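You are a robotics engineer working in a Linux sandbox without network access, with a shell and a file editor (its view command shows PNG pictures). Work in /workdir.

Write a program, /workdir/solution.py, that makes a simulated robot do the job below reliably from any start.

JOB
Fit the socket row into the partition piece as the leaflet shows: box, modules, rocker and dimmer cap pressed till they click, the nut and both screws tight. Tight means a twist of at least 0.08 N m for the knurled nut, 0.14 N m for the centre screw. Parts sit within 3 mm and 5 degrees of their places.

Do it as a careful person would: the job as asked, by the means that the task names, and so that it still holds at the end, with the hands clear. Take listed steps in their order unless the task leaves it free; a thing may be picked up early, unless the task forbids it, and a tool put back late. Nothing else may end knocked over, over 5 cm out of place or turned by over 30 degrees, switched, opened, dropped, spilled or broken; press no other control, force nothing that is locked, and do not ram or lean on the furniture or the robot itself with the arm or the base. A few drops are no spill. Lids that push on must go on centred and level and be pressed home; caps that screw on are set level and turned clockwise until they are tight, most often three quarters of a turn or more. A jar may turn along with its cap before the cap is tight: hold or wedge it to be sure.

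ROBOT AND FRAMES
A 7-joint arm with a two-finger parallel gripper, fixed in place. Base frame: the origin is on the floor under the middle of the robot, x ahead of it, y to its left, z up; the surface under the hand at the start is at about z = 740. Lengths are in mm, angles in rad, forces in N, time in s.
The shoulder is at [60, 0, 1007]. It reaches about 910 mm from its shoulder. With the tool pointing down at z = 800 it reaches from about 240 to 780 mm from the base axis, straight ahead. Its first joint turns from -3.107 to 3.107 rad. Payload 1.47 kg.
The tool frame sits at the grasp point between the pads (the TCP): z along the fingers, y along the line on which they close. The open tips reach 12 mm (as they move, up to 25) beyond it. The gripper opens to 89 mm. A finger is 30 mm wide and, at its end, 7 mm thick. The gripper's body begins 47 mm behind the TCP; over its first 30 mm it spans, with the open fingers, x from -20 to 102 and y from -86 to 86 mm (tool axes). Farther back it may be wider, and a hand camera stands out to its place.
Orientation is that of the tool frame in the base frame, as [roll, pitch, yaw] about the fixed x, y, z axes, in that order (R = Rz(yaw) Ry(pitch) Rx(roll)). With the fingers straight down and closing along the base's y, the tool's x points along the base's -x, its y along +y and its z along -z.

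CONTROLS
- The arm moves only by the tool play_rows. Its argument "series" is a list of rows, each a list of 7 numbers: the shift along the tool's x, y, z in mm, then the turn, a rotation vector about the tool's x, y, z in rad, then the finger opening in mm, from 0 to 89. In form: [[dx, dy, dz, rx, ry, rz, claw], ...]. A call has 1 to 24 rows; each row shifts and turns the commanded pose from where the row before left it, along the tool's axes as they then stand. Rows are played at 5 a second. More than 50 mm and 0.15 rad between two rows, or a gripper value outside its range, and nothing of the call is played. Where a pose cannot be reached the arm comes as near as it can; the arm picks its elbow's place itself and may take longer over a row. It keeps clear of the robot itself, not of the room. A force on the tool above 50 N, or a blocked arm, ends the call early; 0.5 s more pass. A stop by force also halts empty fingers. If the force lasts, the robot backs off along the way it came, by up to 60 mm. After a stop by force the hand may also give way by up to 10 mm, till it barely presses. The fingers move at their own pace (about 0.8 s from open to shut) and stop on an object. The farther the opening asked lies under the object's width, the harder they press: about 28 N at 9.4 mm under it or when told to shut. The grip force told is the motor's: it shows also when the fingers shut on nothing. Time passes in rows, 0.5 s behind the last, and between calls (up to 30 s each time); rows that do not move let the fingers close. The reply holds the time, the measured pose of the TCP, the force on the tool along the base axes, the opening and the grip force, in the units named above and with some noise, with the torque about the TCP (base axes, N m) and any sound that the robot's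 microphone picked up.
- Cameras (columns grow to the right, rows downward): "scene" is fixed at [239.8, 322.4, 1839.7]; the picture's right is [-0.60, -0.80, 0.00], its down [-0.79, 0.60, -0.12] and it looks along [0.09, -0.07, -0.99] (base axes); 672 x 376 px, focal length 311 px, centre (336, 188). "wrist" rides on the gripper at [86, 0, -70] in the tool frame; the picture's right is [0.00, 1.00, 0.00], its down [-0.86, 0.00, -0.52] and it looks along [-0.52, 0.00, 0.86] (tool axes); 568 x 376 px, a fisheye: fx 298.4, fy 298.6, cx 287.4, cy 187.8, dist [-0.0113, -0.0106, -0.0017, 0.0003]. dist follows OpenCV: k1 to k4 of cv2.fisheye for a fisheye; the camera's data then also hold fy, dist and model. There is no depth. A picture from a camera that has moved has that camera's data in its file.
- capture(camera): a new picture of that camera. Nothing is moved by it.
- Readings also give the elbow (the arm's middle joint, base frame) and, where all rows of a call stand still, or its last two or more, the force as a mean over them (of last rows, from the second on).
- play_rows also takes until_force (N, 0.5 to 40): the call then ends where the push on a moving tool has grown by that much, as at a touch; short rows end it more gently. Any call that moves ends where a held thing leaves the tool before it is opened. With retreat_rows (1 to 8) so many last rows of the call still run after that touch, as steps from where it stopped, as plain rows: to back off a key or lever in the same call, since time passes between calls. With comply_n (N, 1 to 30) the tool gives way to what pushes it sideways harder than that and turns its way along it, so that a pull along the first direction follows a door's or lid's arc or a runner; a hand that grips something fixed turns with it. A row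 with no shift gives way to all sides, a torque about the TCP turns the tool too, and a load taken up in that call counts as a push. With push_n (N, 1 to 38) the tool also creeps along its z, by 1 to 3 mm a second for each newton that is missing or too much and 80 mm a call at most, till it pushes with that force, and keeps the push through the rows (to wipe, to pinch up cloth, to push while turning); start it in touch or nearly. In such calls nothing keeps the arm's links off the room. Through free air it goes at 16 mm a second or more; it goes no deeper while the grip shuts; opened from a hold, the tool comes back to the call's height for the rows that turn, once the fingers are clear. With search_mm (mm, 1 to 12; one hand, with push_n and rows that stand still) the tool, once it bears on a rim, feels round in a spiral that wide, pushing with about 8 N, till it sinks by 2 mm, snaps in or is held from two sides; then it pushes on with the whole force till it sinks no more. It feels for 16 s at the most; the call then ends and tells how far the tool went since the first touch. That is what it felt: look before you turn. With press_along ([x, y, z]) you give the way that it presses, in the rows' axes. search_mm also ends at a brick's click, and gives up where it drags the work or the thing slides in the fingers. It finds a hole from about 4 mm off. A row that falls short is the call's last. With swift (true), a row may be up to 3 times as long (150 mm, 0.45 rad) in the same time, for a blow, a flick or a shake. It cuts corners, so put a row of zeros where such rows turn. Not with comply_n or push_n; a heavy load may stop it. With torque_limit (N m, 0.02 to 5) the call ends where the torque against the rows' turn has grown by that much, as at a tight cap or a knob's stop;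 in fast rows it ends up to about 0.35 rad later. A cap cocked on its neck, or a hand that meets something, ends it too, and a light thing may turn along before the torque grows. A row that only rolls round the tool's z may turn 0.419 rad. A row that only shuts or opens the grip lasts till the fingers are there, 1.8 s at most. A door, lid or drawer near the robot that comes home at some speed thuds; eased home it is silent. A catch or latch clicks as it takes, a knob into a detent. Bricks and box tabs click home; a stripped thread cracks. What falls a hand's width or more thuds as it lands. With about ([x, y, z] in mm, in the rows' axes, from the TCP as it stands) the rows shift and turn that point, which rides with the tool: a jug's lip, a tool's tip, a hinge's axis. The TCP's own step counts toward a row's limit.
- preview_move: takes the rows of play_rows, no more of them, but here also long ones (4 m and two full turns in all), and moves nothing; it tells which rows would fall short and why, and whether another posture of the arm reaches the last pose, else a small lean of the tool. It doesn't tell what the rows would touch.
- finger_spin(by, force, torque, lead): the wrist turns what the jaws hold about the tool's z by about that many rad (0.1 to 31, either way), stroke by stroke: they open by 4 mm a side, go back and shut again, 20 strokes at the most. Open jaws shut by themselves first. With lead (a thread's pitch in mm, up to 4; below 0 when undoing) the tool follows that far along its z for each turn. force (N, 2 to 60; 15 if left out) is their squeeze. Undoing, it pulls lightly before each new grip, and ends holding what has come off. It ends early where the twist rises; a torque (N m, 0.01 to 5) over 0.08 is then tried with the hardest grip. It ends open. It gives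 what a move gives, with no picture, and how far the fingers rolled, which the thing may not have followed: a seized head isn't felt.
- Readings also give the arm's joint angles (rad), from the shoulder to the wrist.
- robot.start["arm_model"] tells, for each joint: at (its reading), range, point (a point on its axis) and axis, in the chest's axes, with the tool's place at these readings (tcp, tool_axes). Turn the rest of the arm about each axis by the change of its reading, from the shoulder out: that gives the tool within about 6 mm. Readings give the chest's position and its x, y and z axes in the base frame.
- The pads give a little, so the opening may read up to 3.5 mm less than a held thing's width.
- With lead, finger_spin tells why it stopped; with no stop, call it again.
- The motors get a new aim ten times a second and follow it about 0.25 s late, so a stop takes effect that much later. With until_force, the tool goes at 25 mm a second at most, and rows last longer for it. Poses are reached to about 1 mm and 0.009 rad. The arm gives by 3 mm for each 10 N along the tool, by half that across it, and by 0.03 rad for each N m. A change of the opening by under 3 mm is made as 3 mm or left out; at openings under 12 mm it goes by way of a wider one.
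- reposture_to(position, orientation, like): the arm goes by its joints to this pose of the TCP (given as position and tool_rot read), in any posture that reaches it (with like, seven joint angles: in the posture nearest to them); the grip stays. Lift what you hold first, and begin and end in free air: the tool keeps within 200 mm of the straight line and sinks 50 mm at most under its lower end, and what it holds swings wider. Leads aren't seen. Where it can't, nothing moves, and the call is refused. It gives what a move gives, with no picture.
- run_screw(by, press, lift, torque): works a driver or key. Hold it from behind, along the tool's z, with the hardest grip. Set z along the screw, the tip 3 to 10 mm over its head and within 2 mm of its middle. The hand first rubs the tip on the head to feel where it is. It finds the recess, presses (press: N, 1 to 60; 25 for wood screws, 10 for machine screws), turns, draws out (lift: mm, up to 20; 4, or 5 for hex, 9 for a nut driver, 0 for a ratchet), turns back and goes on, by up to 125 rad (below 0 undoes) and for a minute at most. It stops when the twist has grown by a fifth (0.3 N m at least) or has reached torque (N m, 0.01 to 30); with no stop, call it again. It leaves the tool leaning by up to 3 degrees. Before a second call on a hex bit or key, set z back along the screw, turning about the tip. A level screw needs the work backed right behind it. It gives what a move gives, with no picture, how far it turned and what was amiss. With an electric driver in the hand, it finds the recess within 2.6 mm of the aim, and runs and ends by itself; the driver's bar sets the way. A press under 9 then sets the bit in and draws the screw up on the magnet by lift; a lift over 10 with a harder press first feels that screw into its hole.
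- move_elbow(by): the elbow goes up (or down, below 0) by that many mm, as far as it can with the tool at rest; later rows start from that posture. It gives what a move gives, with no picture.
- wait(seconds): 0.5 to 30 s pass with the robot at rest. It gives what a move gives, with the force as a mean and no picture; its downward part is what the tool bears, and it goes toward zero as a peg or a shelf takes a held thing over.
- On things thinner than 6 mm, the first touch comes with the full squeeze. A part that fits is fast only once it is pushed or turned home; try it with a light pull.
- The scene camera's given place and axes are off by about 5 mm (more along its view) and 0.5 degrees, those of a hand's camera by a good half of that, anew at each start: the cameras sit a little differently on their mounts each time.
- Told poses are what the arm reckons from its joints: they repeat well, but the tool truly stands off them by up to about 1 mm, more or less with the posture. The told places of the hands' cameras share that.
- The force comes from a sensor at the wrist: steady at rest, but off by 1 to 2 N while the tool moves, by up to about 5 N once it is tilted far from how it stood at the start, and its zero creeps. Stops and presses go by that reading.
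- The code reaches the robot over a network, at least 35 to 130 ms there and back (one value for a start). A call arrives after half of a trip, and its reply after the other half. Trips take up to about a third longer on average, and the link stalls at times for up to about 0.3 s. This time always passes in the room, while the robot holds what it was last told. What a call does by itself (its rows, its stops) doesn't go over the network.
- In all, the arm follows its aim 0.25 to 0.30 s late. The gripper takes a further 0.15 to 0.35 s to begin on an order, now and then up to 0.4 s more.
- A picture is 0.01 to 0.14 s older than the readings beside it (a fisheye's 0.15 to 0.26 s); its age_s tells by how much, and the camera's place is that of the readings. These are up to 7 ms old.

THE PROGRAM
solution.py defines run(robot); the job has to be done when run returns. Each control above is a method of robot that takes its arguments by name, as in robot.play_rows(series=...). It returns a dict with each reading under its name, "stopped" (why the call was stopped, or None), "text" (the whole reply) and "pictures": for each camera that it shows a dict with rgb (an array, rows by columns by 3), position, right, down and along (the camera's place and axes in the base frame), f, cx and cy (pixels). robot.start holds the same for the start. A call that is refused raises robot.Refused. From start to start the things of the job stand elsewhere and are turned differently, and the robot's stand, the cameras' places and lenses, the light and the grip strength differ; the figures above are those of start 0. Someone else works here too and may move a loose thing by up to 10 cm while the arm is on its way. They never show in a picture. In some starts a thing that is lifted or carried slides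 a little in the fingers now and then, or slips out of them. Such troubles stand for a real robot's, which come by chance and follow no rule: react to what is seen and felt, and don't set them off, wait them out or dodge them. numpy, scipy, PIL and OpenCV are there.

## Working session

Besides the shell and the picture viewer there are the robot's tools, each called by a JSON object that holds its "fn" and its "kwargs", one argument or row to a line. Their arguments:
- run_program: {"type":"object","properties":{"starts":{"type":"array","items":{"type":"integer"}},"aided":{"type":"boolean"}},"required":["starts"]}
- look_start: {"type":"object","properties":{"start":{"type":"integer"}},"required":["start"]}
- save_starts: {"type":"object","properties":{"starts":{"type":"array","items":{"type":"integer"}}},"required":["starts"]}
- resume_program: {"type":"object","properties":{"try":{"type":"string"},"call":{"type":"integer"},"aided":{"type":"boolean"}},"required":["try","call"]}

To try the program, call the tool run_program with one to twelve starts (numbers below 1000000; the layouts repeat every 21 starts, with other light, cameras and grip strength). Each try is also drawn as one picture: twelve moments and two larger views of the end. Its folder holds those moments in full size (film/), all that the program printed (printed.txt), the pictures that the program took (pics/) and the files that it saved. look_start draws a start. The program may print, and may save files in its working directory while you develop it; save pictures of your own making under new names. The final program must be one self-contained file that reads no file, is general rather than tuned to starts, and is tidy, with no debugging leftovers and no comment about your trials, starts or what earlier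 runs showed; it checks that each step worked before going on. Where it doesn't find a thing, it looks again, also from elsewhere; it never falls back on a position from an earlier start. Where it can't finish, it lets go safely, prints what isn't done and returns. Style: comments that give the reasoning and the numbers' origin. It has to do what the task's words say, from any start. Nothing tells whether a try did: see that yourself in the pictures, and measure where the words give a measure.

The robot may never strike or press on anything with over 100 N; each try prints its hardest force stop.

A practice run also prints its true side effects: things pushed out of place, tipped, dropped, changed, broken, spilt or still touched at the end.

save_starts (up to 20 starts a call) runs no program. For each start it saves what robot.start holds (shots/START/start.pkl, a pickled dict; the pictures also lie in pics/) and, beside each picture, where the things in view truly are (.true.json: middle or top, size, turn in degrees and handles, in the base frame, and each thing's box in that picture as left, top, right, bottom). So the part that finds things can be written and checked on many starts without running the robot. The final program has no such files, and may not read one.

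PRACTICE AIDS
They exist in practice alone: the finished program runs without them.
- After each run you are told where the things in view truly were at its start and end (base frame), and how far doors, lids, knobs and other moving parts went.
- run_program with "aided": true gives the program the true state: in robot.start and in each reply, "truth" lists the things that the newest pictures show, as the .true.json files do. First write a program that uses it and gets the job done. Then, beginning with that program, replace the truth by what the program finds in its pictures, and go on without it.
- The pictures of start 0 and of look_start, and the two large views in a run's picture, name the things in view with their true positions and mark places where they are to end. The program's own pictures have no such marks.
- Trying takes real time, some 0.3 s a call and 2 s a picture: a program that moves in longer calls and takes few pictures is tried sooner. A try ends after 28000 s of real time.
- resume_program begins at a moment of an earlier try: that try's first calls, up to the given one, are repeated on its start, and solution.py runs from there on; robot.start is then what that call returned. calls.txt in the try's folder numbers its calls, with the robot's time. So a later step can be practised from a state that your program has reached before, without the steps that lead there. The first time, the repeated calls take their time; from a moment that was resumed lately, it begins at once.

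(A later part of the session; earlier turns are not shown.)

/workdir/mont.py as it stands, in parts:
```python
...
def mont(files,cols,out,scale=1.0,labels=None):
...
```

{"fn": "run_program", "kwargs": {
  "starts": [138,139,140,141,142,143,144,145,146,147,148,149]
}}

```text
start 138: the program ran to its end; ended at 2273 s after 1427 calls; force stops 0; side effects: none; picture: runs/073_start138/film.png
truly, at the start (base frame, mm): four-way frame middle [252.0, 493.0, 746.0], turned 50.0 degrees; socket cover middle [92.0, 476.0, 747.0], turned 50.0 degrees; data cover middle [221.0, 626.0, 747.0], turned -55.0 degrees; dimmer cover middle [144.0, 566.0, 744.0], turned -39.0 degrees; cavity box middle [350.0, 212.0, 765.0], turned -38.0 degrees; power module middle [531.0, 94.0, 759.0], turned 65.0 degrees; data module middle [565.0, -21.0, 759.0], turned -56.0 degrees; switch module middle [664.0, 78.0, 759.0], turned 39.0 degrees; dimmer module middle [462.0, 28.0, 770.0], turned -43.0 degrees; switch rocker middle [332.0, 750.0, 747.0], turned -64.0 degrees; knurled nut middle [362.0, 407.0, 744.0], turned 74.0 degrees; dimmer cap middle [639.0, 234.0, 751.0], turned 36.0 degrees; electric cross screwdriver middle [188.0, 724.0, 899.0], turned 45.0 degrees; way bar (green end pushed in: it drives in; red: o middle [192.0, 721.0, 848.0], slid to 5.0 (shut -5.0, open 5.0); cross screwdriver middle [66.0, 587.0, 755.0], turned 45.0 degrees; blank module middle [-27.0, 621.0, 779.0], turned -45.0 degrees
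truly, at the end (base frame, mm): four-way frame middle [428.0, 343.0, 809.0], turned -45.0 degrees; socket cover middle [353.0, 418.0, 817.0], turned 135.0 degrees; data cover middle [355.0, 319.0, 809.0], turned 46.0 degrees; dimmer cover middle [144.0, 566.0, 744.0], turned -39.0 degrees; cavity box middle [428.0, 343.0, 783.0], turned -45.0 degrees; data module middle [403.0, 368.0, 797.0], turned 135.0 degrees; switch module middle [453.0, 318.0, 797.0], turned -45.0 degrees; dimmer module middle [503.0, 268.0, 808.0], turned -44.0 degrees; switch rocker middle [332.0, 750.0, 747.0], turned -64.0 degrees; knurled nut middle [223.0, 336.0, 744.0], turned -14.0 degrees; dimmer cap middle [639.0, 234.0, 751.0], turned 36.0 degrees; electric cross screwdriver middle [188.0, 726.0, 899.0], turned 40.0 degrees; way bar (green end pushed in: it drives in; red: o middle [192.0, 722.0, 849.0], slid to 5.0 (shut -5.0, open 5.0); electric cross screwdriver shaft middle [189.0, 725.0, 795.0], turned to -6439.9 degrees (shut 0.0, open 360.0); tool block middle [188.0, 725.0, 775.0], turned 45.0 degrees; coffee machine breaker middle [26.0, 738.0, 783.0], turned -45.0 degrees
truly, parts that move: way bar (green end pushed in: it drives in; red: o slides from -5 (shut) to 5 (open) mm: 5 at the start, 5 to 5 on the way, 5 at the end; electric cross screwdriver shaft turns from 0 (shut) to 360 (open) degrees: -0 at the start, -6439.9 to -0 on the way, -6439.9 at the end
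Stopped: a screw does not get tight. Not done: tightening the screws, the rocker, the dimmer cover, the nut, the cap.

start 139: the program ran to its end; ended at 1476 s after 849 calls; force stops 0; side effects: none; picture: runs/073_start139/film.png
truly, at the start (base frame, mm): four-way frame middle [282.0, 533.0, 746.0], turned 39.0 degrees; socket cover middle [87.0, 506.0, 747.0], turned 164.0 degrees; data cover middle [273.0, 674.0, 747.0], turned -55.0 degrees; dimmer cover middle [190.0, 604.0, 744.0], turned -42.0 degrees; cavity box middle [357.0, 249.0, 765.0], turned -41.0 degrees; power module middle [621.0, 150.0, 759.0], turned -103.0 degrees; data module middle [613.0, -7.0, 759.0], turned -52.0 degrees; switch module middle [807.0, 259.0, 759.0], turned -24.0 degrees; dimmer module middle [541.0, 60.0, 770.0], turned -59.0 degrees; switch rocker middle [515.0, 524.0, 747.0], turned -169.0 degrees; knurled nut middle [649.0, 284.0, 744.0], turned -112.0 degrees; dimmer cap middle [500.0, 358.0, 751.0], turned -160.0 degrees
truly, at the end (base frame, mm): four-way frame middle [463.0, 378.0, 809.0], turned -45.0 degrees; socket cover middle [388.0, 453.0, 817.0], turned 135.0 degrees; data cover middle [438.0, 403.0, 817.0], turned 135.0 degrees; dimmer cover middle [538.0, 302.0, 814.0], turned -45.0 degrees; switch rocker middle [488.0, 353.0, 817.0], turned 135.0 degrees; dimmer cap middle [539.0, 303.0, 831.0], turned -85.0 degrees; centre screw middle [388.0, 454.0, 816.0], turned 133.0 degrees; centre screw middle [438.0, 403.0, 816.0], turned 142.0 degrees; socket row leaflet middle [694.0, 575.0, 873.0], turned -44.0 degrees
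truly, parts that move: way bar (green end pushed in: it drives in; red: o slides from -5 (shut) to 5 (open) mm: 5 at the start, 5 to 5 on the way, 5 at the end; electric cross screwdriver shaft turns from 0 (shut) to 360 (open) degrees: -0 at the start, -2946.1 to -0 on the way, -2946.1 at the end
The socket row is fitted.

start 140: the program ran to its end; ended at 1155 s after 661 calls; force stops 0; side effects: none; picture: runs/073_start140/film.png
truly, at the start (base frame, mm): four-way frame middle [460.0, 185.0, 746.0], turned 0.0 degrees; socket cover middle [351.0, 66.0, 747.0], turned -102.0 degrees; data cover middle [486.0, 289.0, 747.0], turned -83.0 degrees; dimmer cover middle [392.0, 311.0, 744.0], turned 152.0 degrees; cavity box middle [355.0, -132.0, 765.0], turned 78.0 degrees; power module middle [479.0, -289.0, 759.0], turned 88.0 degrees; data module middle [337.0, -418.0, 759.0], turned 159.0 degrees; switch module middle [602.0, -291.0, 759.0], turned -62.0 degrees; dimmer module middle [447.0, -388.0, 770.0], turned -11.0 degrees; switch rocker middle [784.0, 219.0, 747.0], turned -165.0 degrees; knurled nut middle [686.0, -304.0, 744.0], turned 126.0 degrees; dimmer cap middle [626.0, -18.0, 751.0], turned 55.0 degrees
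truly, at the end (base frame, mm): four-way frame middle [495.0, -60.0, 809.0], turned -90.0 degrees; socket cover middle [495.0, 47.0, 817.0], turned -90.0 degrees; data cover middle [495.0, -24.0, 817.0], turned -90.0 degrees; dimmer cover middle [495.0, -166.0, 814.0], turned 90.0 degrees; switch rocker middle [495.0, -95.0, 817.0], turned -90.0 degrees; dimmer cap middle [495.0, -166.0, 831.0], turned 40.0 degrees; centre screw middle [495.0, 46.0, 816.0], turned 93.0 degrees; centre screw middle [495.0, -24.0, 816.0], turned 83.0 degrees; socket row leaflet middle [823.0, -121.0, 873.0], turned -90.0 degrees
truly, parts that move: way bar (green end pushed in: it drives in; red: o slides from -5 (shut) to 5 (open) mm: 5 at the start, 5 to 5 on the way, 5 at the end; electric cross screwdriver shaft turns from 0 (shut) to 360 (open) degrees: -0 at the start, -2977.4 to -0 on the way, -2977.4 at the end
The socket row is fitted.

start 141: the program ran to its end; ended at 1535 s after 852 calls; force stops 0; side effects: none; picture: runs/073_start141/film.png
truly, at the start (base frame, mm): four-way frame middle [324.0, 431.0, 746.0], turned 43.0 degrees; socket cover middle [183.0, 456.0, 747.0], turned 151.0 degrees; data cover middle [379.0, 640.0, 747.0], turned -13.0 degrees; dimmer cover middle [260.0, 540.0, 744.0], turned -13.0 degrees; cavity box middle [417.0, 203.0, 765.0], turned -47.0 degrees; power module middle [689.0, 87.0, 759.0], turned -66.0 degrees; data module middle [645.0, -48.0, 759.0], turned -137.0 degrees; switch module middle [853.0, 184.0, 759.0], turned -158.0 degrees; dimmer module middle [573.0, 39.0, 770.0], turned -88.0 degrees; switch rocker middle [466.0, 571.0, 747.0], turned -134.0 degrees; knurled nut middle [772.0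, 284.0, 744.0], turned 20.0 degrees; dimmer cap middle [655.0, 385.0, 751.0], turned -24.0 degrees
truly, at the end (base frame, mm): four-way frame middle [534.0, 308.0, 809.0], turned -45.0 degrees; socket cover middle [458.0, 383.0, 817.0], turned 135.0 degrees; data cover middle [509.0, 333.0, 817.0], turned -45.0 degrees; dimmer cover middle [609.0, 232.0, 815.0], turned -46.0 degrees; switch rocker middle [559.0, 282.0, 817.0], turned 136.0 degrees; dimmer cap middle [609.0, 232.0, 831.0], turned -24.0 degrees; centre screw middle [459.0, 383.0, 816.0], turned 142.0 degrees; centre screw middle [509.0, 333.0, 816.0], turned 150.0 degrees; socket row leaflet middle [796.0, 494.0, 873.0], turned -50.0 degrees
truly, parts that move: way bar (green end pushed in: it drives in; red: o slides from -5 (shut) to 5 (open) mm: 5 at the start, 5 to 5 on the way, 5 at the end; electric cross screwdriver shaft turns from 0 (shut) to 360 (open) degrees: -0 at the start, -2973.8 to -0 on the way, -2973.8 at the end
The socket row is fitted.

start 142: the program ran to its end; ended at 1315 s after 735 calls; force stops 0; side effects: none; picture: runs/073_start142/film.png
truly, at the start (base frame, mm): four-way frame middle [441.0, 223.0, 746.0], turned 5.0 degrees; socket cover middle [364.0, 337.0, 747.0], turned -93.0 degrees; data cover middle [581.0, 331.0, 747.0], turned -91.0 degrees; dimmer cover middle [750.0, 300.0, 744.0], turned -30.0 degrees; cavity box middle [340.0, -48.0, 765.0], turned -84.0 degrees; power module middle [529.0, -239.0, 759.0], turned -83.0 degrees; data module middle [341.0, -353.0, 759.0], turned 49.0 degrees; switch module middle [493.0, -384.0, 759.0], turned -86.0 degrees; dimmer module middle [345.0, -247.0, 770.0], turned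 -91.0 degrees; switch rocker middle [612.0, 22.0, 747.0], turned 121.0 degrees; knurled nut middle [653.0, -374.0, 744.0], turned -106.0 degrees; dimmer cap middle [622.0, -244.0, 751.0], turned 13.0 degrees
truly, at the end (base frame, mm): four-way frame middle [495.0, -10.0, 809.0], turned -90.0 degrees; socket cover middle [495.0, 97.0, 817.0], turned -91.0 degrees; data cover middle [495.0, 26.0, 817.0], turned 90.0 degrees; dimmer cover middle [495.0, -116.0, 814.0], turned -91.0 degrees; switch rocker middle [495.0, -45.0, 817.0], turned 90.0 degrees; dimmer cap middle [495.0, -116.0, 831.0], turned 28.0 degrees; centre screw middle [495.0, 25.0, 816.0], turned 110.0 degrees; centre screw middle [495.0, 96.0, 816.0], turned 105.0 degrees; socket row leaflet middle [773.0, -18.0, 873.0], turned -87.0 degrees
truly, parts that move: way bar (green end pushed in: it drives in; red: o slides from -5 (shut) to 5 (open) mm: 5 at the start, 5 to 5 on the way, 5 at the end; electric cross screwdriver shaft turns from 0 (shut) to 360 (open) degrees: -0 at the start, -2965.7 to -0 on the way, -2965.7 at the end
The socket row is fitted.

start 143: the program ran to its end; ended at 1450 s after 809 calls; force stops 0; side effects: none; picture: runs/073_start143/film.png
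truly, at the start (base frame, mm): four-way frame middle [236.0, 515.0, 746.0], turned 45.0 degrees; socket cover middle [52.0, 493.0, 747.0], turned 130.0 degrees; data cover middle [278.0, 695.0, 747.0], turned -60.0 degrees; dimmer cover middle [134.0, 544.0, 744.0], turned -23.0 degrees; cavity box middle [277.0, 243.0, 765.0], turned -43.0 degrees; power module middle [554.0, 113.0, 759.0], turned -36.0 degrees; data module middle [559.0, -41.0, 759.0], turned 7.0 degrees; switch module middle [649.0, 61.0, 759.0], turned -123.0 degrees; dimmer module middle [822.0, 276.0, 770.0], turned -64.0 degrees; switch rocker middle [393.0, 719.0, 747.0], turned -74.0 degrees; knurled nut middle [729.0, 114.0, 744.0], turned -137.0 degrees; dimmer cap middle [629.0, 259.0, 751.0], turned -120.0 degrees; blank module middle [-27.0, 621.0, 779.0], turned -45.0 degrees; cross screwdriver middle [44.0, 603.0, 755.0], turned 49.0 degrees; electric cross screwdriver middle [188.0, 724.0, 899.0], turned 45.0 degrees; power breaker middle [-62.0, 656.0, 783.0], turned -45.0 degrees
truly, at the end (base frame, mm): four-way frame middle [428.0, 343.0, 809.0], turned -45.0 degrees; socket cover middle [352.0, 418.0, 817.0], turned 135.0 degrees; data cover middle [403.0, 368.0, 817.0], turned 135.0 degrees; dimmer cover middle [503.0, 268.0, 814.0], turned -45.0 degrees; switch rocker middle [453.0, 318.0, 817.0], turned 135.0 degrees; dimmer cap middle [503.0, 268.0, 831.0], turned -105.0 degrees; centre screw middle [403.0, 368.0, 816.0], turned 114.0 degrees; centre screw middle [352.0, 418.0, 816.0], turned 120.0 degrees; socket row leaflet middle [654.0, 530.0, 873.0], turned -40.0 degrees
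truly, parts that move: way bar (green end pushed in: it drives in; red: o slides from -5 (shut) to 5 (open) mm: 5 at the start, 5 to 5 on the way, 5 at the end; electric cross screwdriver shaft turns from 0 (shut) to 360 (open) degrees: -0 at the start, -2996.2 to -0 on the way, -2996.2 at the end
The socket row is fitted.

start 144: the program ran to its end; ended at 1600 s after 877 calls; force stops 0; side effects: none; picture: runs/073_start144/film.png
truly, at the start (base frame, mm): four-way frame middle [527.0, -194.0, 746.0], turned -46.0 degrees; socket cover middle [493.0, -22.0, 747.0], turned 159.0 degrees; data cover middle [658.0, -175.0, 747.0], turned -150.0 degrees; dimmer cover middle [590.0, -117.0, 744.0], turned 21.0 degrees; cavity box middle [235.0, -262.0, 765.0], turned -132.0 degrees; power module middle [101.0, -585.0, 759.0], turned 94.0 degrees; data module middle [307.0, -743.0, 759.0], turned 125.0 degrees; switch module middle [1.0, -513.0, 759.0], turned -72.0 degrees; dimmer module middle [113.0, -450.0, 770.0], turned -141.0 degrees; switch rocker middle [785.0, -262.0, 747.0], turned 137.0 degrees; knurled nut middle [51.0, -643.0, 744.0], turned -37.0 degrees; dimmer cap middle [341.0, -569.0, 751.0], turned -29.0 degrees; blank module middle [621.0, 98.0, 779.0], turned -135.0 degrees; cross screwdriver middle [601.0, 23.0, 755.0], turned -44.0 degrees; electric cross screwdriver middle [724.0, -117.0, 899.0], turned -45.0 degrees; power breaker middle [656.0, 133.0, 783.0], turned -135.0 degrees
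truly, at the end (base frame, mm): four-way frame middle [343.0, -357.0, 809.0], turned -135.0 degrees; socket cover middle [418.0, -282.0, 817.0], turned -135.0 degrees; data cover middle [368.0, -332.0, 817.0], turned -134.0 degrees; dimmer cover middle [268.0, -432.0, 815.0], turned -45.0 degrees; switch rocker middle [318.0, -382.0, 817.0], turned 45.0 degrees; dimmer cap middle [268.0, -432.0, 831.0], turned -15.0 degrees; centre screw middle [418.0, -282.0, 816.0], turned 32.0 degrees; centre screw middle [368.0, -332.0, 816.0], turned 45.0 degrees; socket row leaflet middle [623.0, -532.0, 873.0], turned -129.0 degrees
truly, parts that move: way bar (green end pushed in: it drives in; red: o slides from -5 (shut) to 5 (open) mm: 5 at the start, 5 to 5 on the way, 5 at the end; electric cross screwdriver shaft turns from 0 (shut) to 360 (open) degrees: -0 at the start, -2904.2 to -0 on the way, -2904.2 at the end
The socket row is fitted.

start 145: the program ran to its end; ended at 1579 s after 919 calls; force stops 0; side effects: none; picture: runs/073_start145/film.png
truly, at the start (base frame, mm): four-way frame middle [318.0, 514.0, 746.0], turned 40.0 degrees; socket cover middle [143.0, 486.0, 747.0], turned -51.0 degrees; data cover middle [236.0, 577.0, 747.0], turned -45.0 degrees; dimmer cover middle [424.0, 732.0, 744.0], turned 59.0 degrees; cavity box middle [428.0, 209.0, 765.0], turned -51.0 degrees; power module middle [822.0, 143.0, 759.0], turned -91.0 degrees; data module middle [674.0, 199.0, 759.0], turned 142.0 degrees; switch module middle [733.0, 54.0, 759.0], turned 42.0 degrees; dimmer module middle [609.0, 68.0, 770.0], turned 41.0 degrees; switch rocker middle [467.0, 655.0, 747.0], turned -24.0 degrees; knurled nut middle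 [652.0, -53.0, 744.0], turned 130.0 degrees; dimmer cap middle [543.0, 2.0, 751.0], turned -105.0 degrees
truly, at the end (base frame, mm): four-way frame middle [499.0, 343.0, 809.0], turned -45.0 degrees; socket cover middle [423.0, 419.0, 817.0], turned -45.0 degrees; data cover middle [474.0, 368.0, 817.0], turned -46.0 degrees; dimmer cover middle [574.0, 268.0, 814.0], turned 45.0 degrees; switch rocker middle [524.0, 318.0, 817.0], turned -45.0 degrees; dimmer cap middle [574.0, 268.0, 831.0], turned -76.0 degrees; centre screw middle [473.0, 368.0, 816.0], turned 151.0 degrees; centre screw middle [423.0, 418.0, 816.0], turned 137.0 degrees; socket row leaflet middle [738.0, 489.0, 873.0], turned -37.0 degrees
truly, parts that move: way bar (green end pushed in: it drives in; red: o slides from -5 (shut) to 5 (open) mm: 5 at the start, 5 to 5 on the way, 5 at the end; electric cross screwdriver shaft turns from 0 (shut) to 360 (open) degrees: -0 at the start, -2977.9 to -0 on the way, -2977.9 at the end
The socket row is fitted.

start 146: the program ran to its end; ended at 1012 s after 651 calls; force stops 0; side effects: none; picture: runs/073_start146/film.png
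truly, at the start (base frame, mm): four-way frame middle [442.0, 125.0, 746.0], turned -3.0 degrees; socket cover middle [337.0, 239.0, 747.0], turned -87.0 degrees; data cover middle [565.0, 226.0, 747.0], turned -94.0 degrees; dimmer cover middle [482.0, 228.0, 744.0], turned -88.0 degrees; cavity box middle [332.0, -88.0, 765.0], turned -98.0 degrees; power module middle [480.0, -340.0, 759.0], turned -99.0 degrees; data module middle [312.0, -478.0, 759.0], turned -119.0 degrees; switch module middle [459.0, -457.0, 759.0], turned -32.0 degrees; dimmer module middle [620.0, -204.0, 770.0], turned 138.0 degrees; switch rocker middle [703.0, 178.0, 747.0], turned 43.0 degrees; knurled nut middle [329.0, -392.0, 744.0], turned 128.0 degrees; dimmer cap middle [504.0, -19.0, 751.0], turned 30.0 degrees; centre screw middle [577.0, -484.0, 744.0], turned 146.0 degrees; centre screw middle [384.0, -400.0, 744.0], turned -21.0 degrees; electric cross screwdriver middle [595.0, 329.0, 899.0], turned 0.0 degrees; way bar (green end pushed in: it drives in; red: o middle [595.0, 324.0, 848.0], slid to 5.0 (shut -5.0, open 5.0)
truly, at the end (base frame, mm): four-way frame middle [442.0, 125.0, 746.0], turned -3.0 degrees; socket cover middle [337.0, 239.0, 747.0], turned -87.0 degrees; data cover middle [565.0, 226.0, 747.0], turned -94.0 degrees; dimmer cover middle [482.0, 228.0, 744.0], turned -88.0 degrees; cavity box middle [330.0, -118.0, 765.0], turned -98.0 degrees; power module middle [480.0, -340.0, 759.0], turned -99.0 degrees; data module middle [312.0, -478.0, 759.0], turned -119.0 degrees; switch module middle [459.0, -457.0, 759.0], turned -32.0 degrees; dimmer module middle [620.0, -204.0, 770.0], turned 138.0 degrees; switch rocker middle [703.0, 178.0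, 747.0], turned 43.0 degrees; knurled nut middle [329.0, -392.0, 744.0], turned 128.0 degrees; dimmer cap middle [365.0, -289.0, 751.0], turned 79.0 degrees; centre screw middle [384.0, -400.0, 744.0], turned -21.0 degrees
truly, parts that move: way bar (green end pushed in: it drives in; red: o slides from -5 (shut) to 5 (open) mm: 5 at the start, 5 to 5 on the way, 5 at the end
Stopped: the box could not be picked up. Not done: the box, the power module, the data module, the switch module, the dimmer module, the frame, the socket cover, the data cover, the data cover's screw, the socket cover's screw, tightening the screws, the rocker, the dimmer cover, the nut, the cap.

start 147: the program ran to its end; ended at 1505 s after 874 calls; force stops 0; side effects: none; picture: runs/073_start147/film.png
truly, at the start (base frame, mm): four-way frame middle [301.0, 491.0, 746.0], turned 45.0 degrees; socket cover middle [133.0, 484.0, 747.0], turned -127.0 degrees; data cover middle [477.0, 686.0, 747.0], turned 157.0 degrees; dimmer cover middle [196.0, 547.0, 744.0], turned 127.0 degrees; cavity box middle [406.0, 239.0, 765.0], turned -42.0 degrees; power module middle [619.0, 126.0, 759.0], turned 34.0 degrees; data module middle [634.0, -10.0, 759.0], turned -53.0 degrees; switch module middle [703.0, 211.0, 759.0], turned -46.0 degrees; dimmer module middle [549.0, 42.0, 770.0], turned 34.0 degrees; switch rocker middle [260.0, 603.0, 747.0], turned -18.0 degrees; knurled nut middle [857.0, 166.0, 744.0], turned 60.0 degrees; dimmer cap middle [678.0, 303.0, 751.0], turned 79.0 degrees; blank module middle [44.0, 621.0, 779.0], turned -45.0 degrees; cross screwdriver middle [112.0, 592.0, 755.0], turned 47.0 degrees; electric cross screwdriver middle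 [259.0, 724.0, 899.0], turned 45.0 degrees; power breaker middle [9.0, 656.0, 783.0], turned -45.0 degrees
truly, at the end (base frame, mm): four-way frame middle [499.0, 343.0, 809.0], turned -45.0 degrees; socket cover middle [423.0, 418.0, 817.0], turned -45.0 degrees; data cover middle [473.0, 368.0, 817.0], turned 135.0 degrees; dimmer cover middle [574.0, 268.0, 815.0], turned 45.0 degrees; switch rocker middle [524.0, 318.0, 817.0], turned -45.0 degrees; dimmer cap middle [574.0, 268.0, 831.0], turned -48.0 degrees; centre screw middle [423.0, 418.0, 816.0], turned 149.0 degrees; centre screw middle [473.0, 368.0, 816.0], turned 116.0 degrees; socket row leaflet middle [722.0, 534.0, 873.0], turned -61.0 degrees
truly, parts that move: way bar (green end pushed in: it drives in; red: o slides from -5 (shut) to 5 (open) mm: 5 at the start, 5 to 5 on the way, 5 at the end; electric cross screwdriver shaft turns from 0 (shut) to 360 (open) degrees: -0 at the start, -2966.9 to -0 on the way, -2966.9 at the end
The socket row is fitted.

start 148: the program ran to its end; ended at 1213 s after 697 calls; force stops 0; side effects: none; picture: runs/073_start148/film.png
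truly, at the start (base frame, mm): four-way frame middle [434.0, 228.0, 746.0], turned -9.0 degrees; socket cover middle [342.0, 369.0, 747.0], turned -72.0 degrees; data cover middle [620.0, 341.0, 747.0], turned -100.0 degrees; dimmer cover middle [489.0, 343.0, 744.0], turned -99.0 degrees; cavity box middle [341.0, -58.0, 765.0], turned -87.0 degrees; power module middle [457.0, -218.0, 759.0], turned -164.0 degrees; data module middle [349.0, -361.0, 759.0], turned -89.0 degrees; switch module middle [454.0, -336.0, 759.0], turned 72.0 degrees; dimmer module middle [335.0, -261.0, 770.0], turned -95.0 degrees; switch rocker middle [622.0, 113.0, 747.0], turned -2.0 degrees; knurled nut middle [638.0, -395.0, 744.0], turned 67.0 degrees; dimmer cap middle [503.0, -30.0, 751.0], turned -130.0 degrees; centre screw middle [289.0, -322.0, 744.0], turned 101.0 degrees; electric cross screwdriver middle [595.0, 429.0, 899.0], turned 0.0 degrees
truly, at the end (base frame, mm): four-way frame middle [495.0, -10.0, 809.0], turned -90.0 degrees; socket cover middle [495.0, 97.0, 817.0], turned -90.0 degrees; data cover middle [495.0, 26.0, 817.0], turned 91.0 degrees; dimmer cover middle [495.0, -117.0, 814.0], turned -180.0 degrees; switch rocker middle [495.0, -45.0, 817.0], turned -90.0 degrees; dimmer cap middle [495.0, -116.0, 831.0], turned -175.0 degrees; centre screw middle [495.0, 97.0, 816.0], turned 90.0 degrees; centre screw middle [495.0, 26.0, 816.0], turned 90.0 degrees; socket row leaflet middle [805.0, 26.0, 873.0], turned -81.0 degrees
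truly, parts that move: way bar (green end pushed in: it drives in; red: o slides from -5 (shut) to 5 (open) mm: 5 at the start, 5 to 5 on the way, 5 at the end; electric cross screwdriver shaft turns from 0 (shut) to 360 (open) degrees: -0 at the start, -2980.6 to -0 on the way, -2980.6 at the end
The socket row is fitted.

start 149: the program ran to its end; ended at 1227 s after 706 calls; force stops 0; side effects: none; picture: runs/073_start149/film.png
truly, at the start (base frame, mm): four-way frame middle [436.0, 235.0, 746.0], turned -180.0 degrees; socket cover middle [333.0, 343.0, 747.0], turned -66.0 degrees; data cover middle [643.0, 148.0, 747.0], turned 88.0 degrees; dimmer cover middle [666.0, 344.0, 744.0], turned -163.0 degrees; cavity box middle [343.0, -4.0, 765.0], turned -93.0 degrees; power module middle [436.0, -262.0, 759.0], turned 101.0 degrees; data module middle [310.0, -375.0, 759.0], turned 141.0 degrees; switch module middle [431.0, -376.0, 759.0], turned 138.0 degrees; dimmer module middle [329.0, -223.0, 770.0], turned -96.0 degrees; switch rocker middle [634.0, 7.0, 747.0], turned 18.0 degrees; knurled nut middle [500.0, -111.0, 744.0], turned 120.0 degrees; dimmer cap middle [627.0, -292.0, 751.0], turned -60.0 degrees; centre screw middle [310.0, -289.0, 744.0], turned 125.0 degrees; electric cross screwdriver middle [595.0, 429.0, 899.0], turned 0.0 degrees; way bar (green end pushed in: it drives in; red: o middle [595.0, 424.0, 848.0], slid to 5.0 (shut -5.0, open 5.0); cross screwdriver middle [414.0, 430.0, 755.0], turned -3.0 degrees
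truly, at the end (base frame, mm): four-way frame middle [495.0, -10.0, 809.0], turned 90.0 degrees; socket cover middle [495.0, 97.0, 817.0], turned -89.0 degrees; data cover middle [495.0, 26.0, 817.0], turned 90.0 degrees; dimmer cover middle [495.0, -116.0, 815.0], turned 180.0 degrees; switch rocker middle [495.0, -45.0, 817.0], turned -90.0 degrees; dimmer cap middle [495.0, -116.0, 831.0], turned -89.0 degrees; centre screw middle [495.0, 26.0, 816.0], turned 90.0 degrees; centre screw middle [495.0, 97.0, 816.0], turned 89.0 degrees; socket row leaflet middle [821.0, -55.0, 873.0], turned -97.0 degrees
truly, parts that move: way bar (green end pushed in: it drives in; red: o slides from -5 (shut) to 5 (open) mm: 5 at the start, 5 to 5 on the way, 5 at the end; electric cross screwdriver shaft turns from 0 (shut) to 360 (open) degrees: -0 at the start, -2892 to -0 on the way, -2892 at the end
The socket row is fitted.
```

```bash
cd /workdir; cmp solution.py final_073.py && echo same; ls runs/073_start138 runs/073_start146; ls runs/073_start146/pics | wc -l; head -5 runs/073_start146/calls.txt | cut -c1-300
```

```text
same
runs/073_start138:
calls.txt
film
film.png
pics
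printed.txt
solution.py

runs/073_start146:
calls.txt
film
film.png
pics
printed.txt
solution.py
160
1 1.4 s play_rows
2 5.2 s reposture_to
3 6.0 s play_rows
4 6.0 s capture
5 9.1 s reposture_to
```

View /workdir/runs/073_start146/film.png

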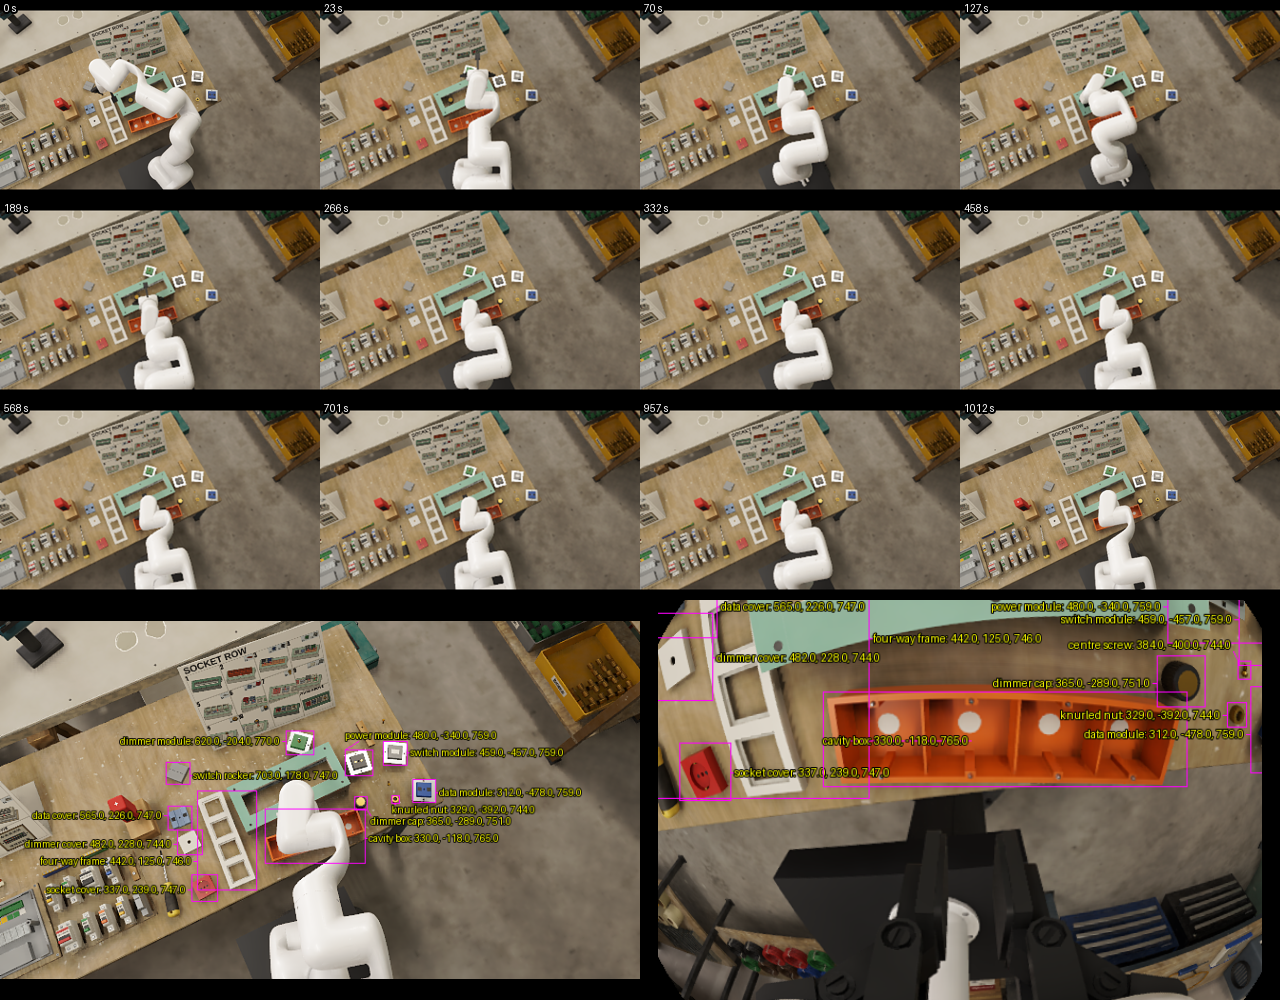

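View /workdir/runs/073_start138/film.png

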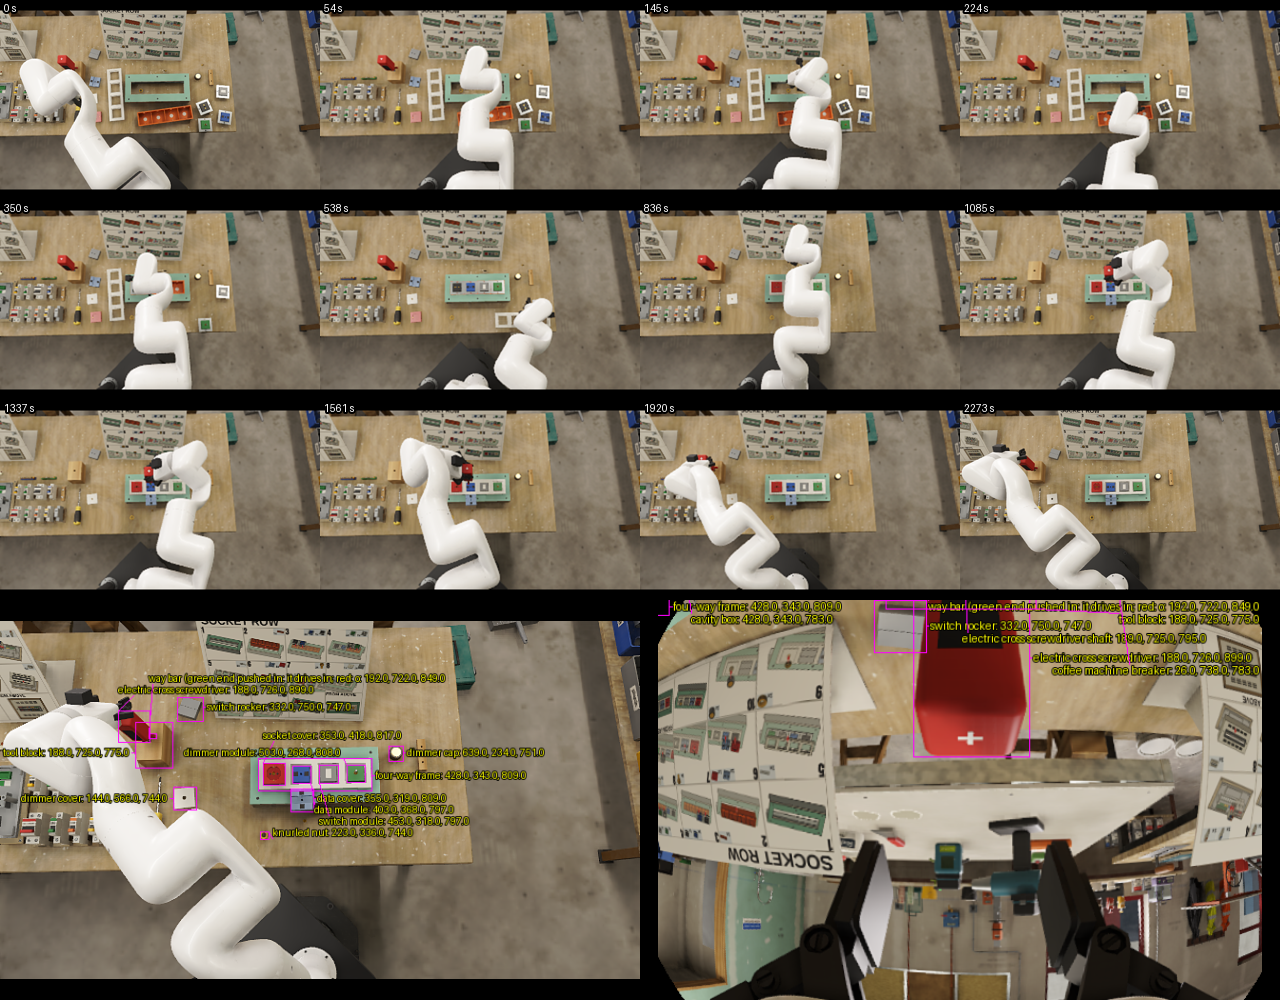

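```bash
cd /workdir && cat mont.py; ls runs/073_start138/pics | head -6; ls runs/073_start138/pics | wc -l; awk '$4=="capture"{n++; printf "%d:%s@%s ", n, $1, $2}' runs/073_start138/calls.txt; echo; awk '$4=="capture"{n++; printf "%d:%s@%s ", n, $1, $2}' runs/073_start146/calls.txt; ls runs/073_start138/film
```

```text
import sys,cv2,numpy as np
def mont(files,cols,out,scale=1.0,labels=None):
    ims=[cv2.imread(f) if isinstance(f,str) else f for f in files]
    ims=[cv2.resize(i,None,fx=scale,fy=scale,interpolation=cv2.INTER_CUBIC if scale>1 else cv2.INTER_AREA) for i in ims]
    h=max(i.shape[0] for i in ims);w=max(i.shape[1] for i in ims)
    rows=(len(ims)+cols-1)//cols
    M=np.zeros((rows*h,cols*w,3),np.uint8)
    for k,i in enumerate(ims):
        M[k//cols*h:k//cols*h+i.shape[0],k%cols*w:k%cols*w+i.shape[1]]=i
        if labels: cv2.putText(M,str(labels[k]),(k%cols*w+4,k//cols*h+16),0,0.55,(0,255,255),2)
    cv2.imwrite(out,M)
if __name__=='__main__':
    mont(sys.argv[4:],int(sys.argv[2]),sys.argv[1],float(sys.argv[3]),[f.split('/')[-1][:3] for f in sys.argv[4:]])
000_scene.json
000_scene.png
000_wrist.json
000_wrist.png
004_wrist.json
004_wrist.png
286
1:4@4.8 2:7@10.3 3:10@12.7 4:13@16.8 5:16@19.3 6:19@23.3 7:22@25.5 8:25@29.4 9:28@33.1 10:31@36.0 11:34@38.3 12:37@42.0 13:40@44.4 14:43@55.0 15:46@58.5 16:49@62.1 17:52@65.6 18:61@114.8 19:64@120.3 20:76@149.8 21:79@152.2 22:82@154.6 23:85@158.2 24:88@160.3 25:91@171.1 26:94@173.2 27:97@175.4 28:101@189.3 29:108@200.3 30:113@208.1 31:122@224.8 32:129@235.3 33:134@240.7 34:138@246.7 35:154@267.7 36:158@272.3 37:165@282.9 38:171@291.3 39:188@320.5 40:192@326.3 41:199@336.9 42:208@350.2 43:225@379.2 44:229@385.1 45:236@395.9 46:242@403.9 47:259@432.7 48:263@437.5 49:270@447.6 50:275@454.3 51:292@484.7 52:296@490.9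 53:303@501.9 54:311@519.5 55:320@537.0 56:327@547.3 57:333@555.1 58:337@564.2 59:342@569.7 60:346@574.0 61:353@585.3 62:359@592.0 63:368@603.7 64:372@607.9 65:377@613.3 66:381@621.0 67:388@631.6 68:396@643.1 69:405@654.4 70:421@672.0 71:426@677.6 72:430@682.4 73:438@694.5 74:446@706.8 75:449@708.9 76:452@712.1 77:455@715.6 78:458@717.8 79:461@720.1 80:473@780.6 81:476@784.2 82:479@786.6 83:482@790.2 84:485@793.1 85:488@796.1 86:492@800.6 87:504@819.2 88:516@838.0 89:520@842.0 90:528@854.4 91:544@882.5 92:550@892.5 93:558@905.0 94:577@938.1 95:583@947.1 96:590@958.4 97:600@973.8 98:626@1014.1 99:633@1022.1 100:640@1030.0 101:688@1110.0 102:695@1118.0 103:702@1126.1 104:757@1219.1 105:767@1235.2 106:774@1246.1 107:784@1261.7 108:791@1269.5 109:798@1277.5 110:851@1370.5 111:858@1378.6 112:865@1386.8 113:913@1466.7 114:920@1475.0 115:927@1483.2 116:979@1570.4 117:988@1585.0 118:995@1596.1 119:1005@1611.6 120:1012@1619.8 121:1019@1627.6 122:1067@1707.6 123:1074@1715.6 124:1081@1723.7 125:1129@1803.3 126:1136@1811.3 127:1143@1819.3 128:1198@1913.4 129:1207@1927.6 130:1211@1931.4 131:1218@1942.5 132:1229@1959.7 133:1236@1968.0 134:1243@1976.4 135:1291@2057.1 136:1298@2065.2 137:1305@2073.3 138:1353@2153.0 139:1360@2161.1 140:1367@2169.1 141:1422@2262.6 
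1:4@6.0 2:7@9.9 3:10@12.4 4:13@15.0 5:16@17.1 6:19@19.3 7:22@23.1 8:25@25.3 9:28@29.1 10:31@31.4 11:34@33.7 12:37@35.8 13:40@39.6 14:43@48.1 15:46@51.5 16:49@54.9 17:52@58.3 18:61@105.7 19:64@110.2 20:76@140.7 21:79@142.8 22:82@144.8 23:85@146.8 24:88@148.8 25:91@168.1 26:94@170.2 27:97@172.2 28:101@191.9 29:108@202.2 30:114@210.9 31:123@226.4 32:134@242.7 33:145@259.2 34:156@275.1 35:167@291.5 36:178@307.4 37:189@323.3 38:200@339.9 39:211@356.0 40:222@372.1 41:233@388.2 42:244@404.2 43:256@422.6 44:267@438.7 45:278@454.5 46:289@471.0 47:300@487.4 48:311@503.7 49:322@520.1 50:333@536.6 51:344@553.0 52:355@569.7 53:366@586.1 54:377@602.8 55:389@621.0 56:400@637.4 57:411@653.7 58:422@669.7 59:433@686.2 60:444@702.2 61:455@718.6 62:466@734.6 63:477@750.9 64:488@767.3 65:499@783.8 66:510@800.3 67:522@818.3 68:533@834.6 69:544@850.8 70:555@867.0 71:566@884.0 72:577@899.9 73:588@916.7 74:599@933.3 75:610@949.1 76:621@965.2 77:632@981.7 78:643@998.3 00_0s.png
01_54s.png
02_145s.png
03_224s.png
04_350s.png
05_538s.png
06_836s.png
07_1085s.png
08_1337s.png
09_1561s.png
10_1920s.png
11_2273s.png
```

```bash
cd /workdir/runs/073_start138/pics && python3 /workdir/mont.py /workdir/v/a.png 3 0.9 528_wrist.png 544_wrist.png 550_wrist.png 558_wrist.png 577_wrist.png 583_wrist.png 590_wrist.png 600_wrist.png 626_wrist.png; cd ../../073_start146/pics && python3 /workdir/mont.py /workdir/v/b.png 3 0.9 101_wrist.png 108_wrist.png 114_wrist.png 123_wrist.png 134_wrist.png 145_wrist.png; sed -n 120,147p ../calls.txt | tr '\n' ';'; sed -n 520,600p ../../073_start138/calls.txt | tr '\n' ';'
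```

```text
120 223.2 s play_rows;121 225.6 s reposture_to;122 226.3 s play_rows;123 226.4 s capture;124 228.5 s play_rows;125 229.3 s play_rows;126 232.9 s play_rows;127 234.5 s play_rows;128 236.3 s play_rows;129 237.5 s play_rows;130 238.4 s play_rows;131 241.0 s play_rows;132 241.9 s reposture_to;133 242.7 s play_rows;134 242.7 s capture;135 244.8 s play_rows;136 245.6 s play_rows;137 249.2 s play_rows;138 251.0 s play_rows;139 252.8 s play_rows;140 254.0 s play_rows;141 255.0 s play_rows;142 257.5 s play_rows;143 258.3 s reposture_to;144 259.1 s play_rows;145 259.2 s capture;146 261.4 s play_rows;147 262.2 s play_rows;520 842.0 s capture;521 844.1 s play_rows;522 845.1 s play_rows;523 848.6 s play_rows;524 850.0 s play_rows;525 851.9 s play_rows;526 853.4 s play_rows;527 854.2 s play_rows;528 854.4 s capture;529 856.5 s play_rows;530 858.3 s play_rows;531 860.1 s play_rows;532 861.9 s play_rows;533 862.8 s play_rows;534 864.0 s reposture_to;535 866.3 s play_rows;536 867.9 s play_rows;537 871.6 s play_rows;538 873.2 s play_rows;539 874.3 s play_rows;540 876.1 s reposture_to;541 880.3 s reposture_to;542 881.5 s reposture_to;543 882.4 s play_rows;544 882.5 s capture;545 884.8 s play_rows;546 885.9 s reposture_to;547 889.1 s reposture_to;548 890.8 s reposture_to;549 892.4 s play_rows;550 892.5 s capture;551 894.6 s play_rows;552 895.4 s play_rows;553 898.9 s play_rows;554 900.3 s play_rows;555 902.6 s play_rows;556 904.0 s play_rows;557 904.8 s play_rows;558 905.0 s capture;559 907.0 s play_rows;560 909.0 s play_rows;561 910.9 s play_rows;562 912.8 s play_rows;563 913.8 s move_elbow;564 915.6 s play_rows;565 916.9 s move_elbow;566 918.7 s play_rows;567 920.0 s reposture_to;568 922.4 s play_rows;569 923.8 s play_rows;570 927.2 s play_rows;571 928.9 s play_rows;572 929.9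 s play_rows;573 931.7 s reposture_to;574 935.2 s reposture_to;575 937.2 s reposture_to;576 938.0 s play_rows;577 938.1 s capture;578 940.7 s play_rows;579 941.8 s reposture_to;580 945.0 s reposture_to;581 946.1 s reposture_to;582 947.0 s play_rows;583 947.1 s capture;584 949.0 s play_rows;585 950.0 s play_rows;586 953.6 s play_rows;587 956.0 s play_rows;588 957.4 s play_rows;589 958.2 s play_rows;590 958.4 s capture;591 960.7 s play_rows;592 962.6 s play_rows;593 964.4 s play_rows;594 966.2 s play_rows;595 968.1 s play_rows;596 970.0 s play_rows;597 971.4 s play_rows;598 972.8 s reposture_to;599 973.7 s play_rows;600 973.8 s capture;[ WARN:0@0.008] global loadsave.cpp:275 findDecoder imread_('528_wrist.png'): can't open/read file: check file path/integrity
[ WARN:0@0.009] global loadsave.cpp:275 findDecoder imread_('544_wrist.png'): can't open/read file: check file path/integrity
[ WARN:0@0.009] global loadsave.cpp:275 findDecoder imread_('550_wrist.png'): can't open/read file: check file path/integrity
[ WARN:0@0.009] global loadsave.cpp:275 findDecoder imread_('558_wrist.png'): can't open/read file: check file path/integrity
[ WARN:0@0.009] global loadsave.cpp:275 findDecoder imread_('577_wrist.png'): can't open/read file: check file path/integrity
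[ WARN:0@0.009] global loadsave.cpp:275 findDecoder imread_('583_wrist.png'): can't open/read file: check file path/integrity
[ WARN:0@0.009] global loadsave.cpp:275 findDecoder imread_('590_wrist.png'): can't open/read file: check file path/integrity
[ WARN:0@0.009] global loadsave.cpp:275 findDecoder imread_('600_wrist.png'): can't open/read file: check file path/integrity
[ WARN:0@0.009] global loadsave.cpp:275 findDecoder imread_('626_wrist.png'): can't open/read file: check file path/integrity
Traceback (most recent call last):
  File "/workdir/mont.py", line 13, in <module>
    mont(sys.argv[4:],int(sys.argv[2]),sys.argv[1],float(sys.argv[3]),[f.split('/')[-1][:3] for f in sys.argv[4:]])
    ~~~~^^^^^^^^^^^^^^^^^^^^^^^^^^^^^^^^^^^^^^^^^^^^^^^^^^^^^^^^^^^^^^^^^^^^^^^^^^^^^^^^^^^^^^^^^^^^^^^^^^^^^^^^^^^
  File "/workdir/mont.py", line 4, in mont
    ims=[cv2.resize(i,None,fx=scale,fy=scale,interpolation=cv2.INTER_CUBIC if scale>1 else cv2.INTER_AREA) for i in ims]
         ~~~~~~~~~~^^^^^^^^^^^^^^^^^^^^^^^^^^^^^^^^^^^^^^^^^^^^^^^^^^^^^^^^^^^^^^^^^^^^^^^^^^^^^^^^^^^^^^^
cv2.error: OpenCV(4.12.0) /io/opencv/modules/imgproc/src/resize.cpp:4208: error: (-215:Assertion failed) !ssize.empty() in function 'resize'

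[ WARN:0@0.031] global loadsave.cpp:275 findDecoder imread_('123_wrist.png'): can't open/read file: check file path/integrity
[ WARN:0@0.039] global loadsave.cpp:275 findDecoder imread_('145_wrist.png'): can't open/read file: check file path/integrity
Traceback (most recent call last):
  File "/workdir/mont.py", line 13, in <module>
    mont(sys.argv[4:],int(sys.argv[2]),sys.argv[1],float(sys.argv[3]),[f.split('/')[-1][:3] for f in sys.argv[4:]])
    ~~~~^^^^^^^^^^^^^^^^^^^^^^^^^^^^^^^^^^^^^^^^^^^^^^^^^^^^^^^^^^^^^^^^^^^^^^^^^^^^^^^^^^^^^^^^^^^^^^^^^^^^^^^^^^^
  File "/workdir/mont.py", line 4, in mont
    ims=[cv2.resize(i,None,fx=scale,fy=scale,interpolation=cv2.INTER_CUBIC if scale>1 else cv2.INTER_AREA) for i in ims]
         ~~~~~~~~~~^^^^^^^^^^^^^^^^^^^^^^^^^^^^^^^^^^^^^^^^^^^^^^^^^^^^^^^^^^^^^^^^^^^^^^^^^^^^^^^^^^^^^^^
cv2.error: OpenCV(4.12.0) /io/opencv/modules/imgproc/src/resize.cpp:4208: error: (-215:Assertion failed) !ssize.empty() in function 'resize'
```

View /workdir/v/a.png

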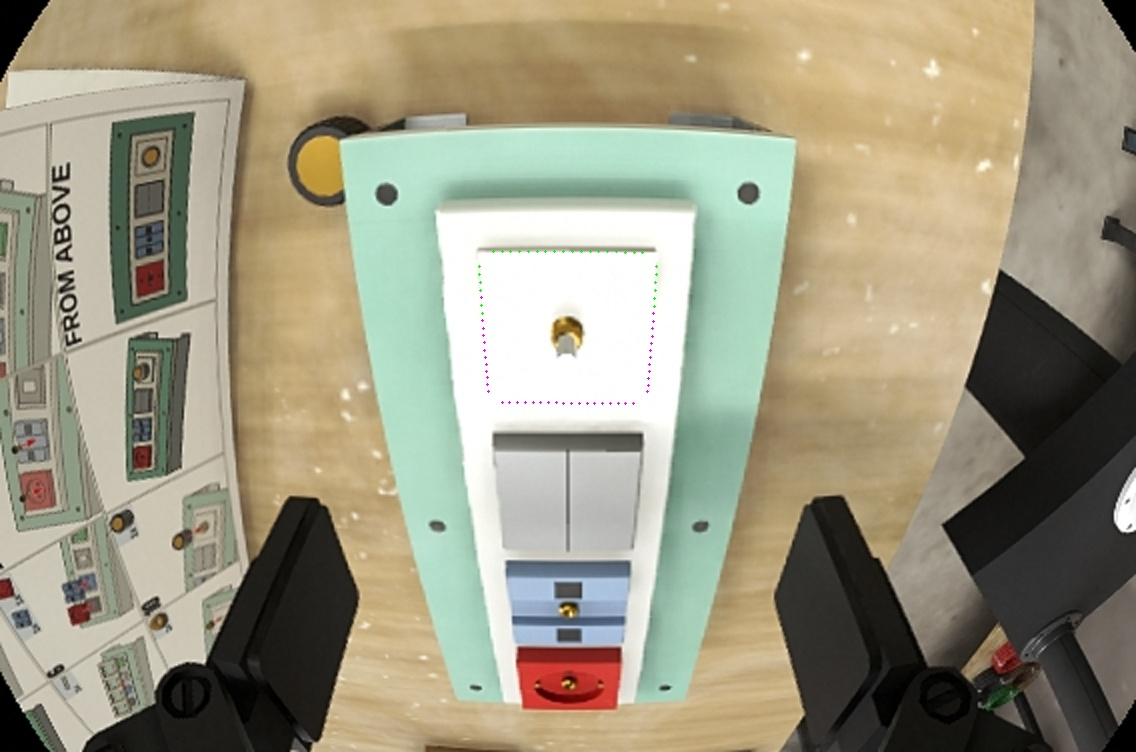

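View /workdir/v/b.png

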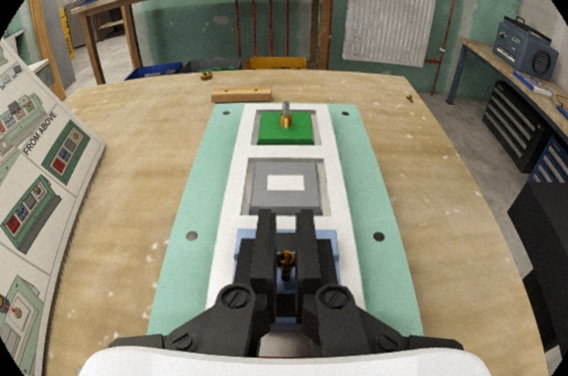

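```bash
cd /workdir && ls runs/073_start138/pics/*wrist.png | xargs -n1 basename | tr '\n' ' ' | sed 's/_wrist.png//g'; echo; ls runs/073_start146/pics/*wrist.png | xargs -n1 basename | tr '\n' ' '| sed 's/_wrist.png//g'
cat > dev/caps.py <<'E'
import sys,glob; sys.path.insert(0,'/workdir')
from mont import mont
run,out,cols,scale=sys.argv[1:5]
F=sorted(glob.glob('/workdir/runs/%s/pics/*wrist.png'%run),key=lambda f:int(f.split('/')[-1].split('_')[0]))
idx=[int(a) for a in sys.argv[5:]]
mont([F[i] for i in idx],int(cols),out,float(scale),idx)
E
python3 dev/caps.py 073_start138 v/a.png 3 0.9 87 88 90 91 92 94 95 97 98; python3 dev/caps.py 073_start146 v/b.png 3 0.9 28 29 30 31 32 33
```

```text
000 004 008 011 015 018 022 025 029 033 036 040 043 047 051 054 058 061 073 077 092 095 099 102 1037 1046 1053 105 1063 1070 1077 109 1126 112 1133 1140 115 1189 1196 1203 120 1259 1269 1273 1280 128 1291 1298 1305 133 1354 1361 1368 1417 1424 1431 144 1487 151 157 161 179 183 191 197 216 220 228 238 256 260 268 274 292 297 304 309 328 332 339 348 357 365 371 375 381 385 392 398 408 412 417 421 429 437 446 463 468 472 480 489 492 495 498 501 504 517 520 523 526 530 533 537 549 562 566 574 591 597 605 625 631 638 648 675 682 690 739 746 753 810 820 827 837 845 852 906 913 920 969 976 984 
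000 005 008 012 015 019 022 026 029 033 036 039 043 046 050 053 057 060 072 075 091 095 098 101 104 108 111 114 119 127 134 144 156 168 180 192 204 216 228 240 252 263 275 288 300 311 323 335 346 358 369 381 393 404 416 428 440 451 463 474 486 497 508 520 531 543 554 567 578 589 601 612 623 635 646 657 669 680 691 
```

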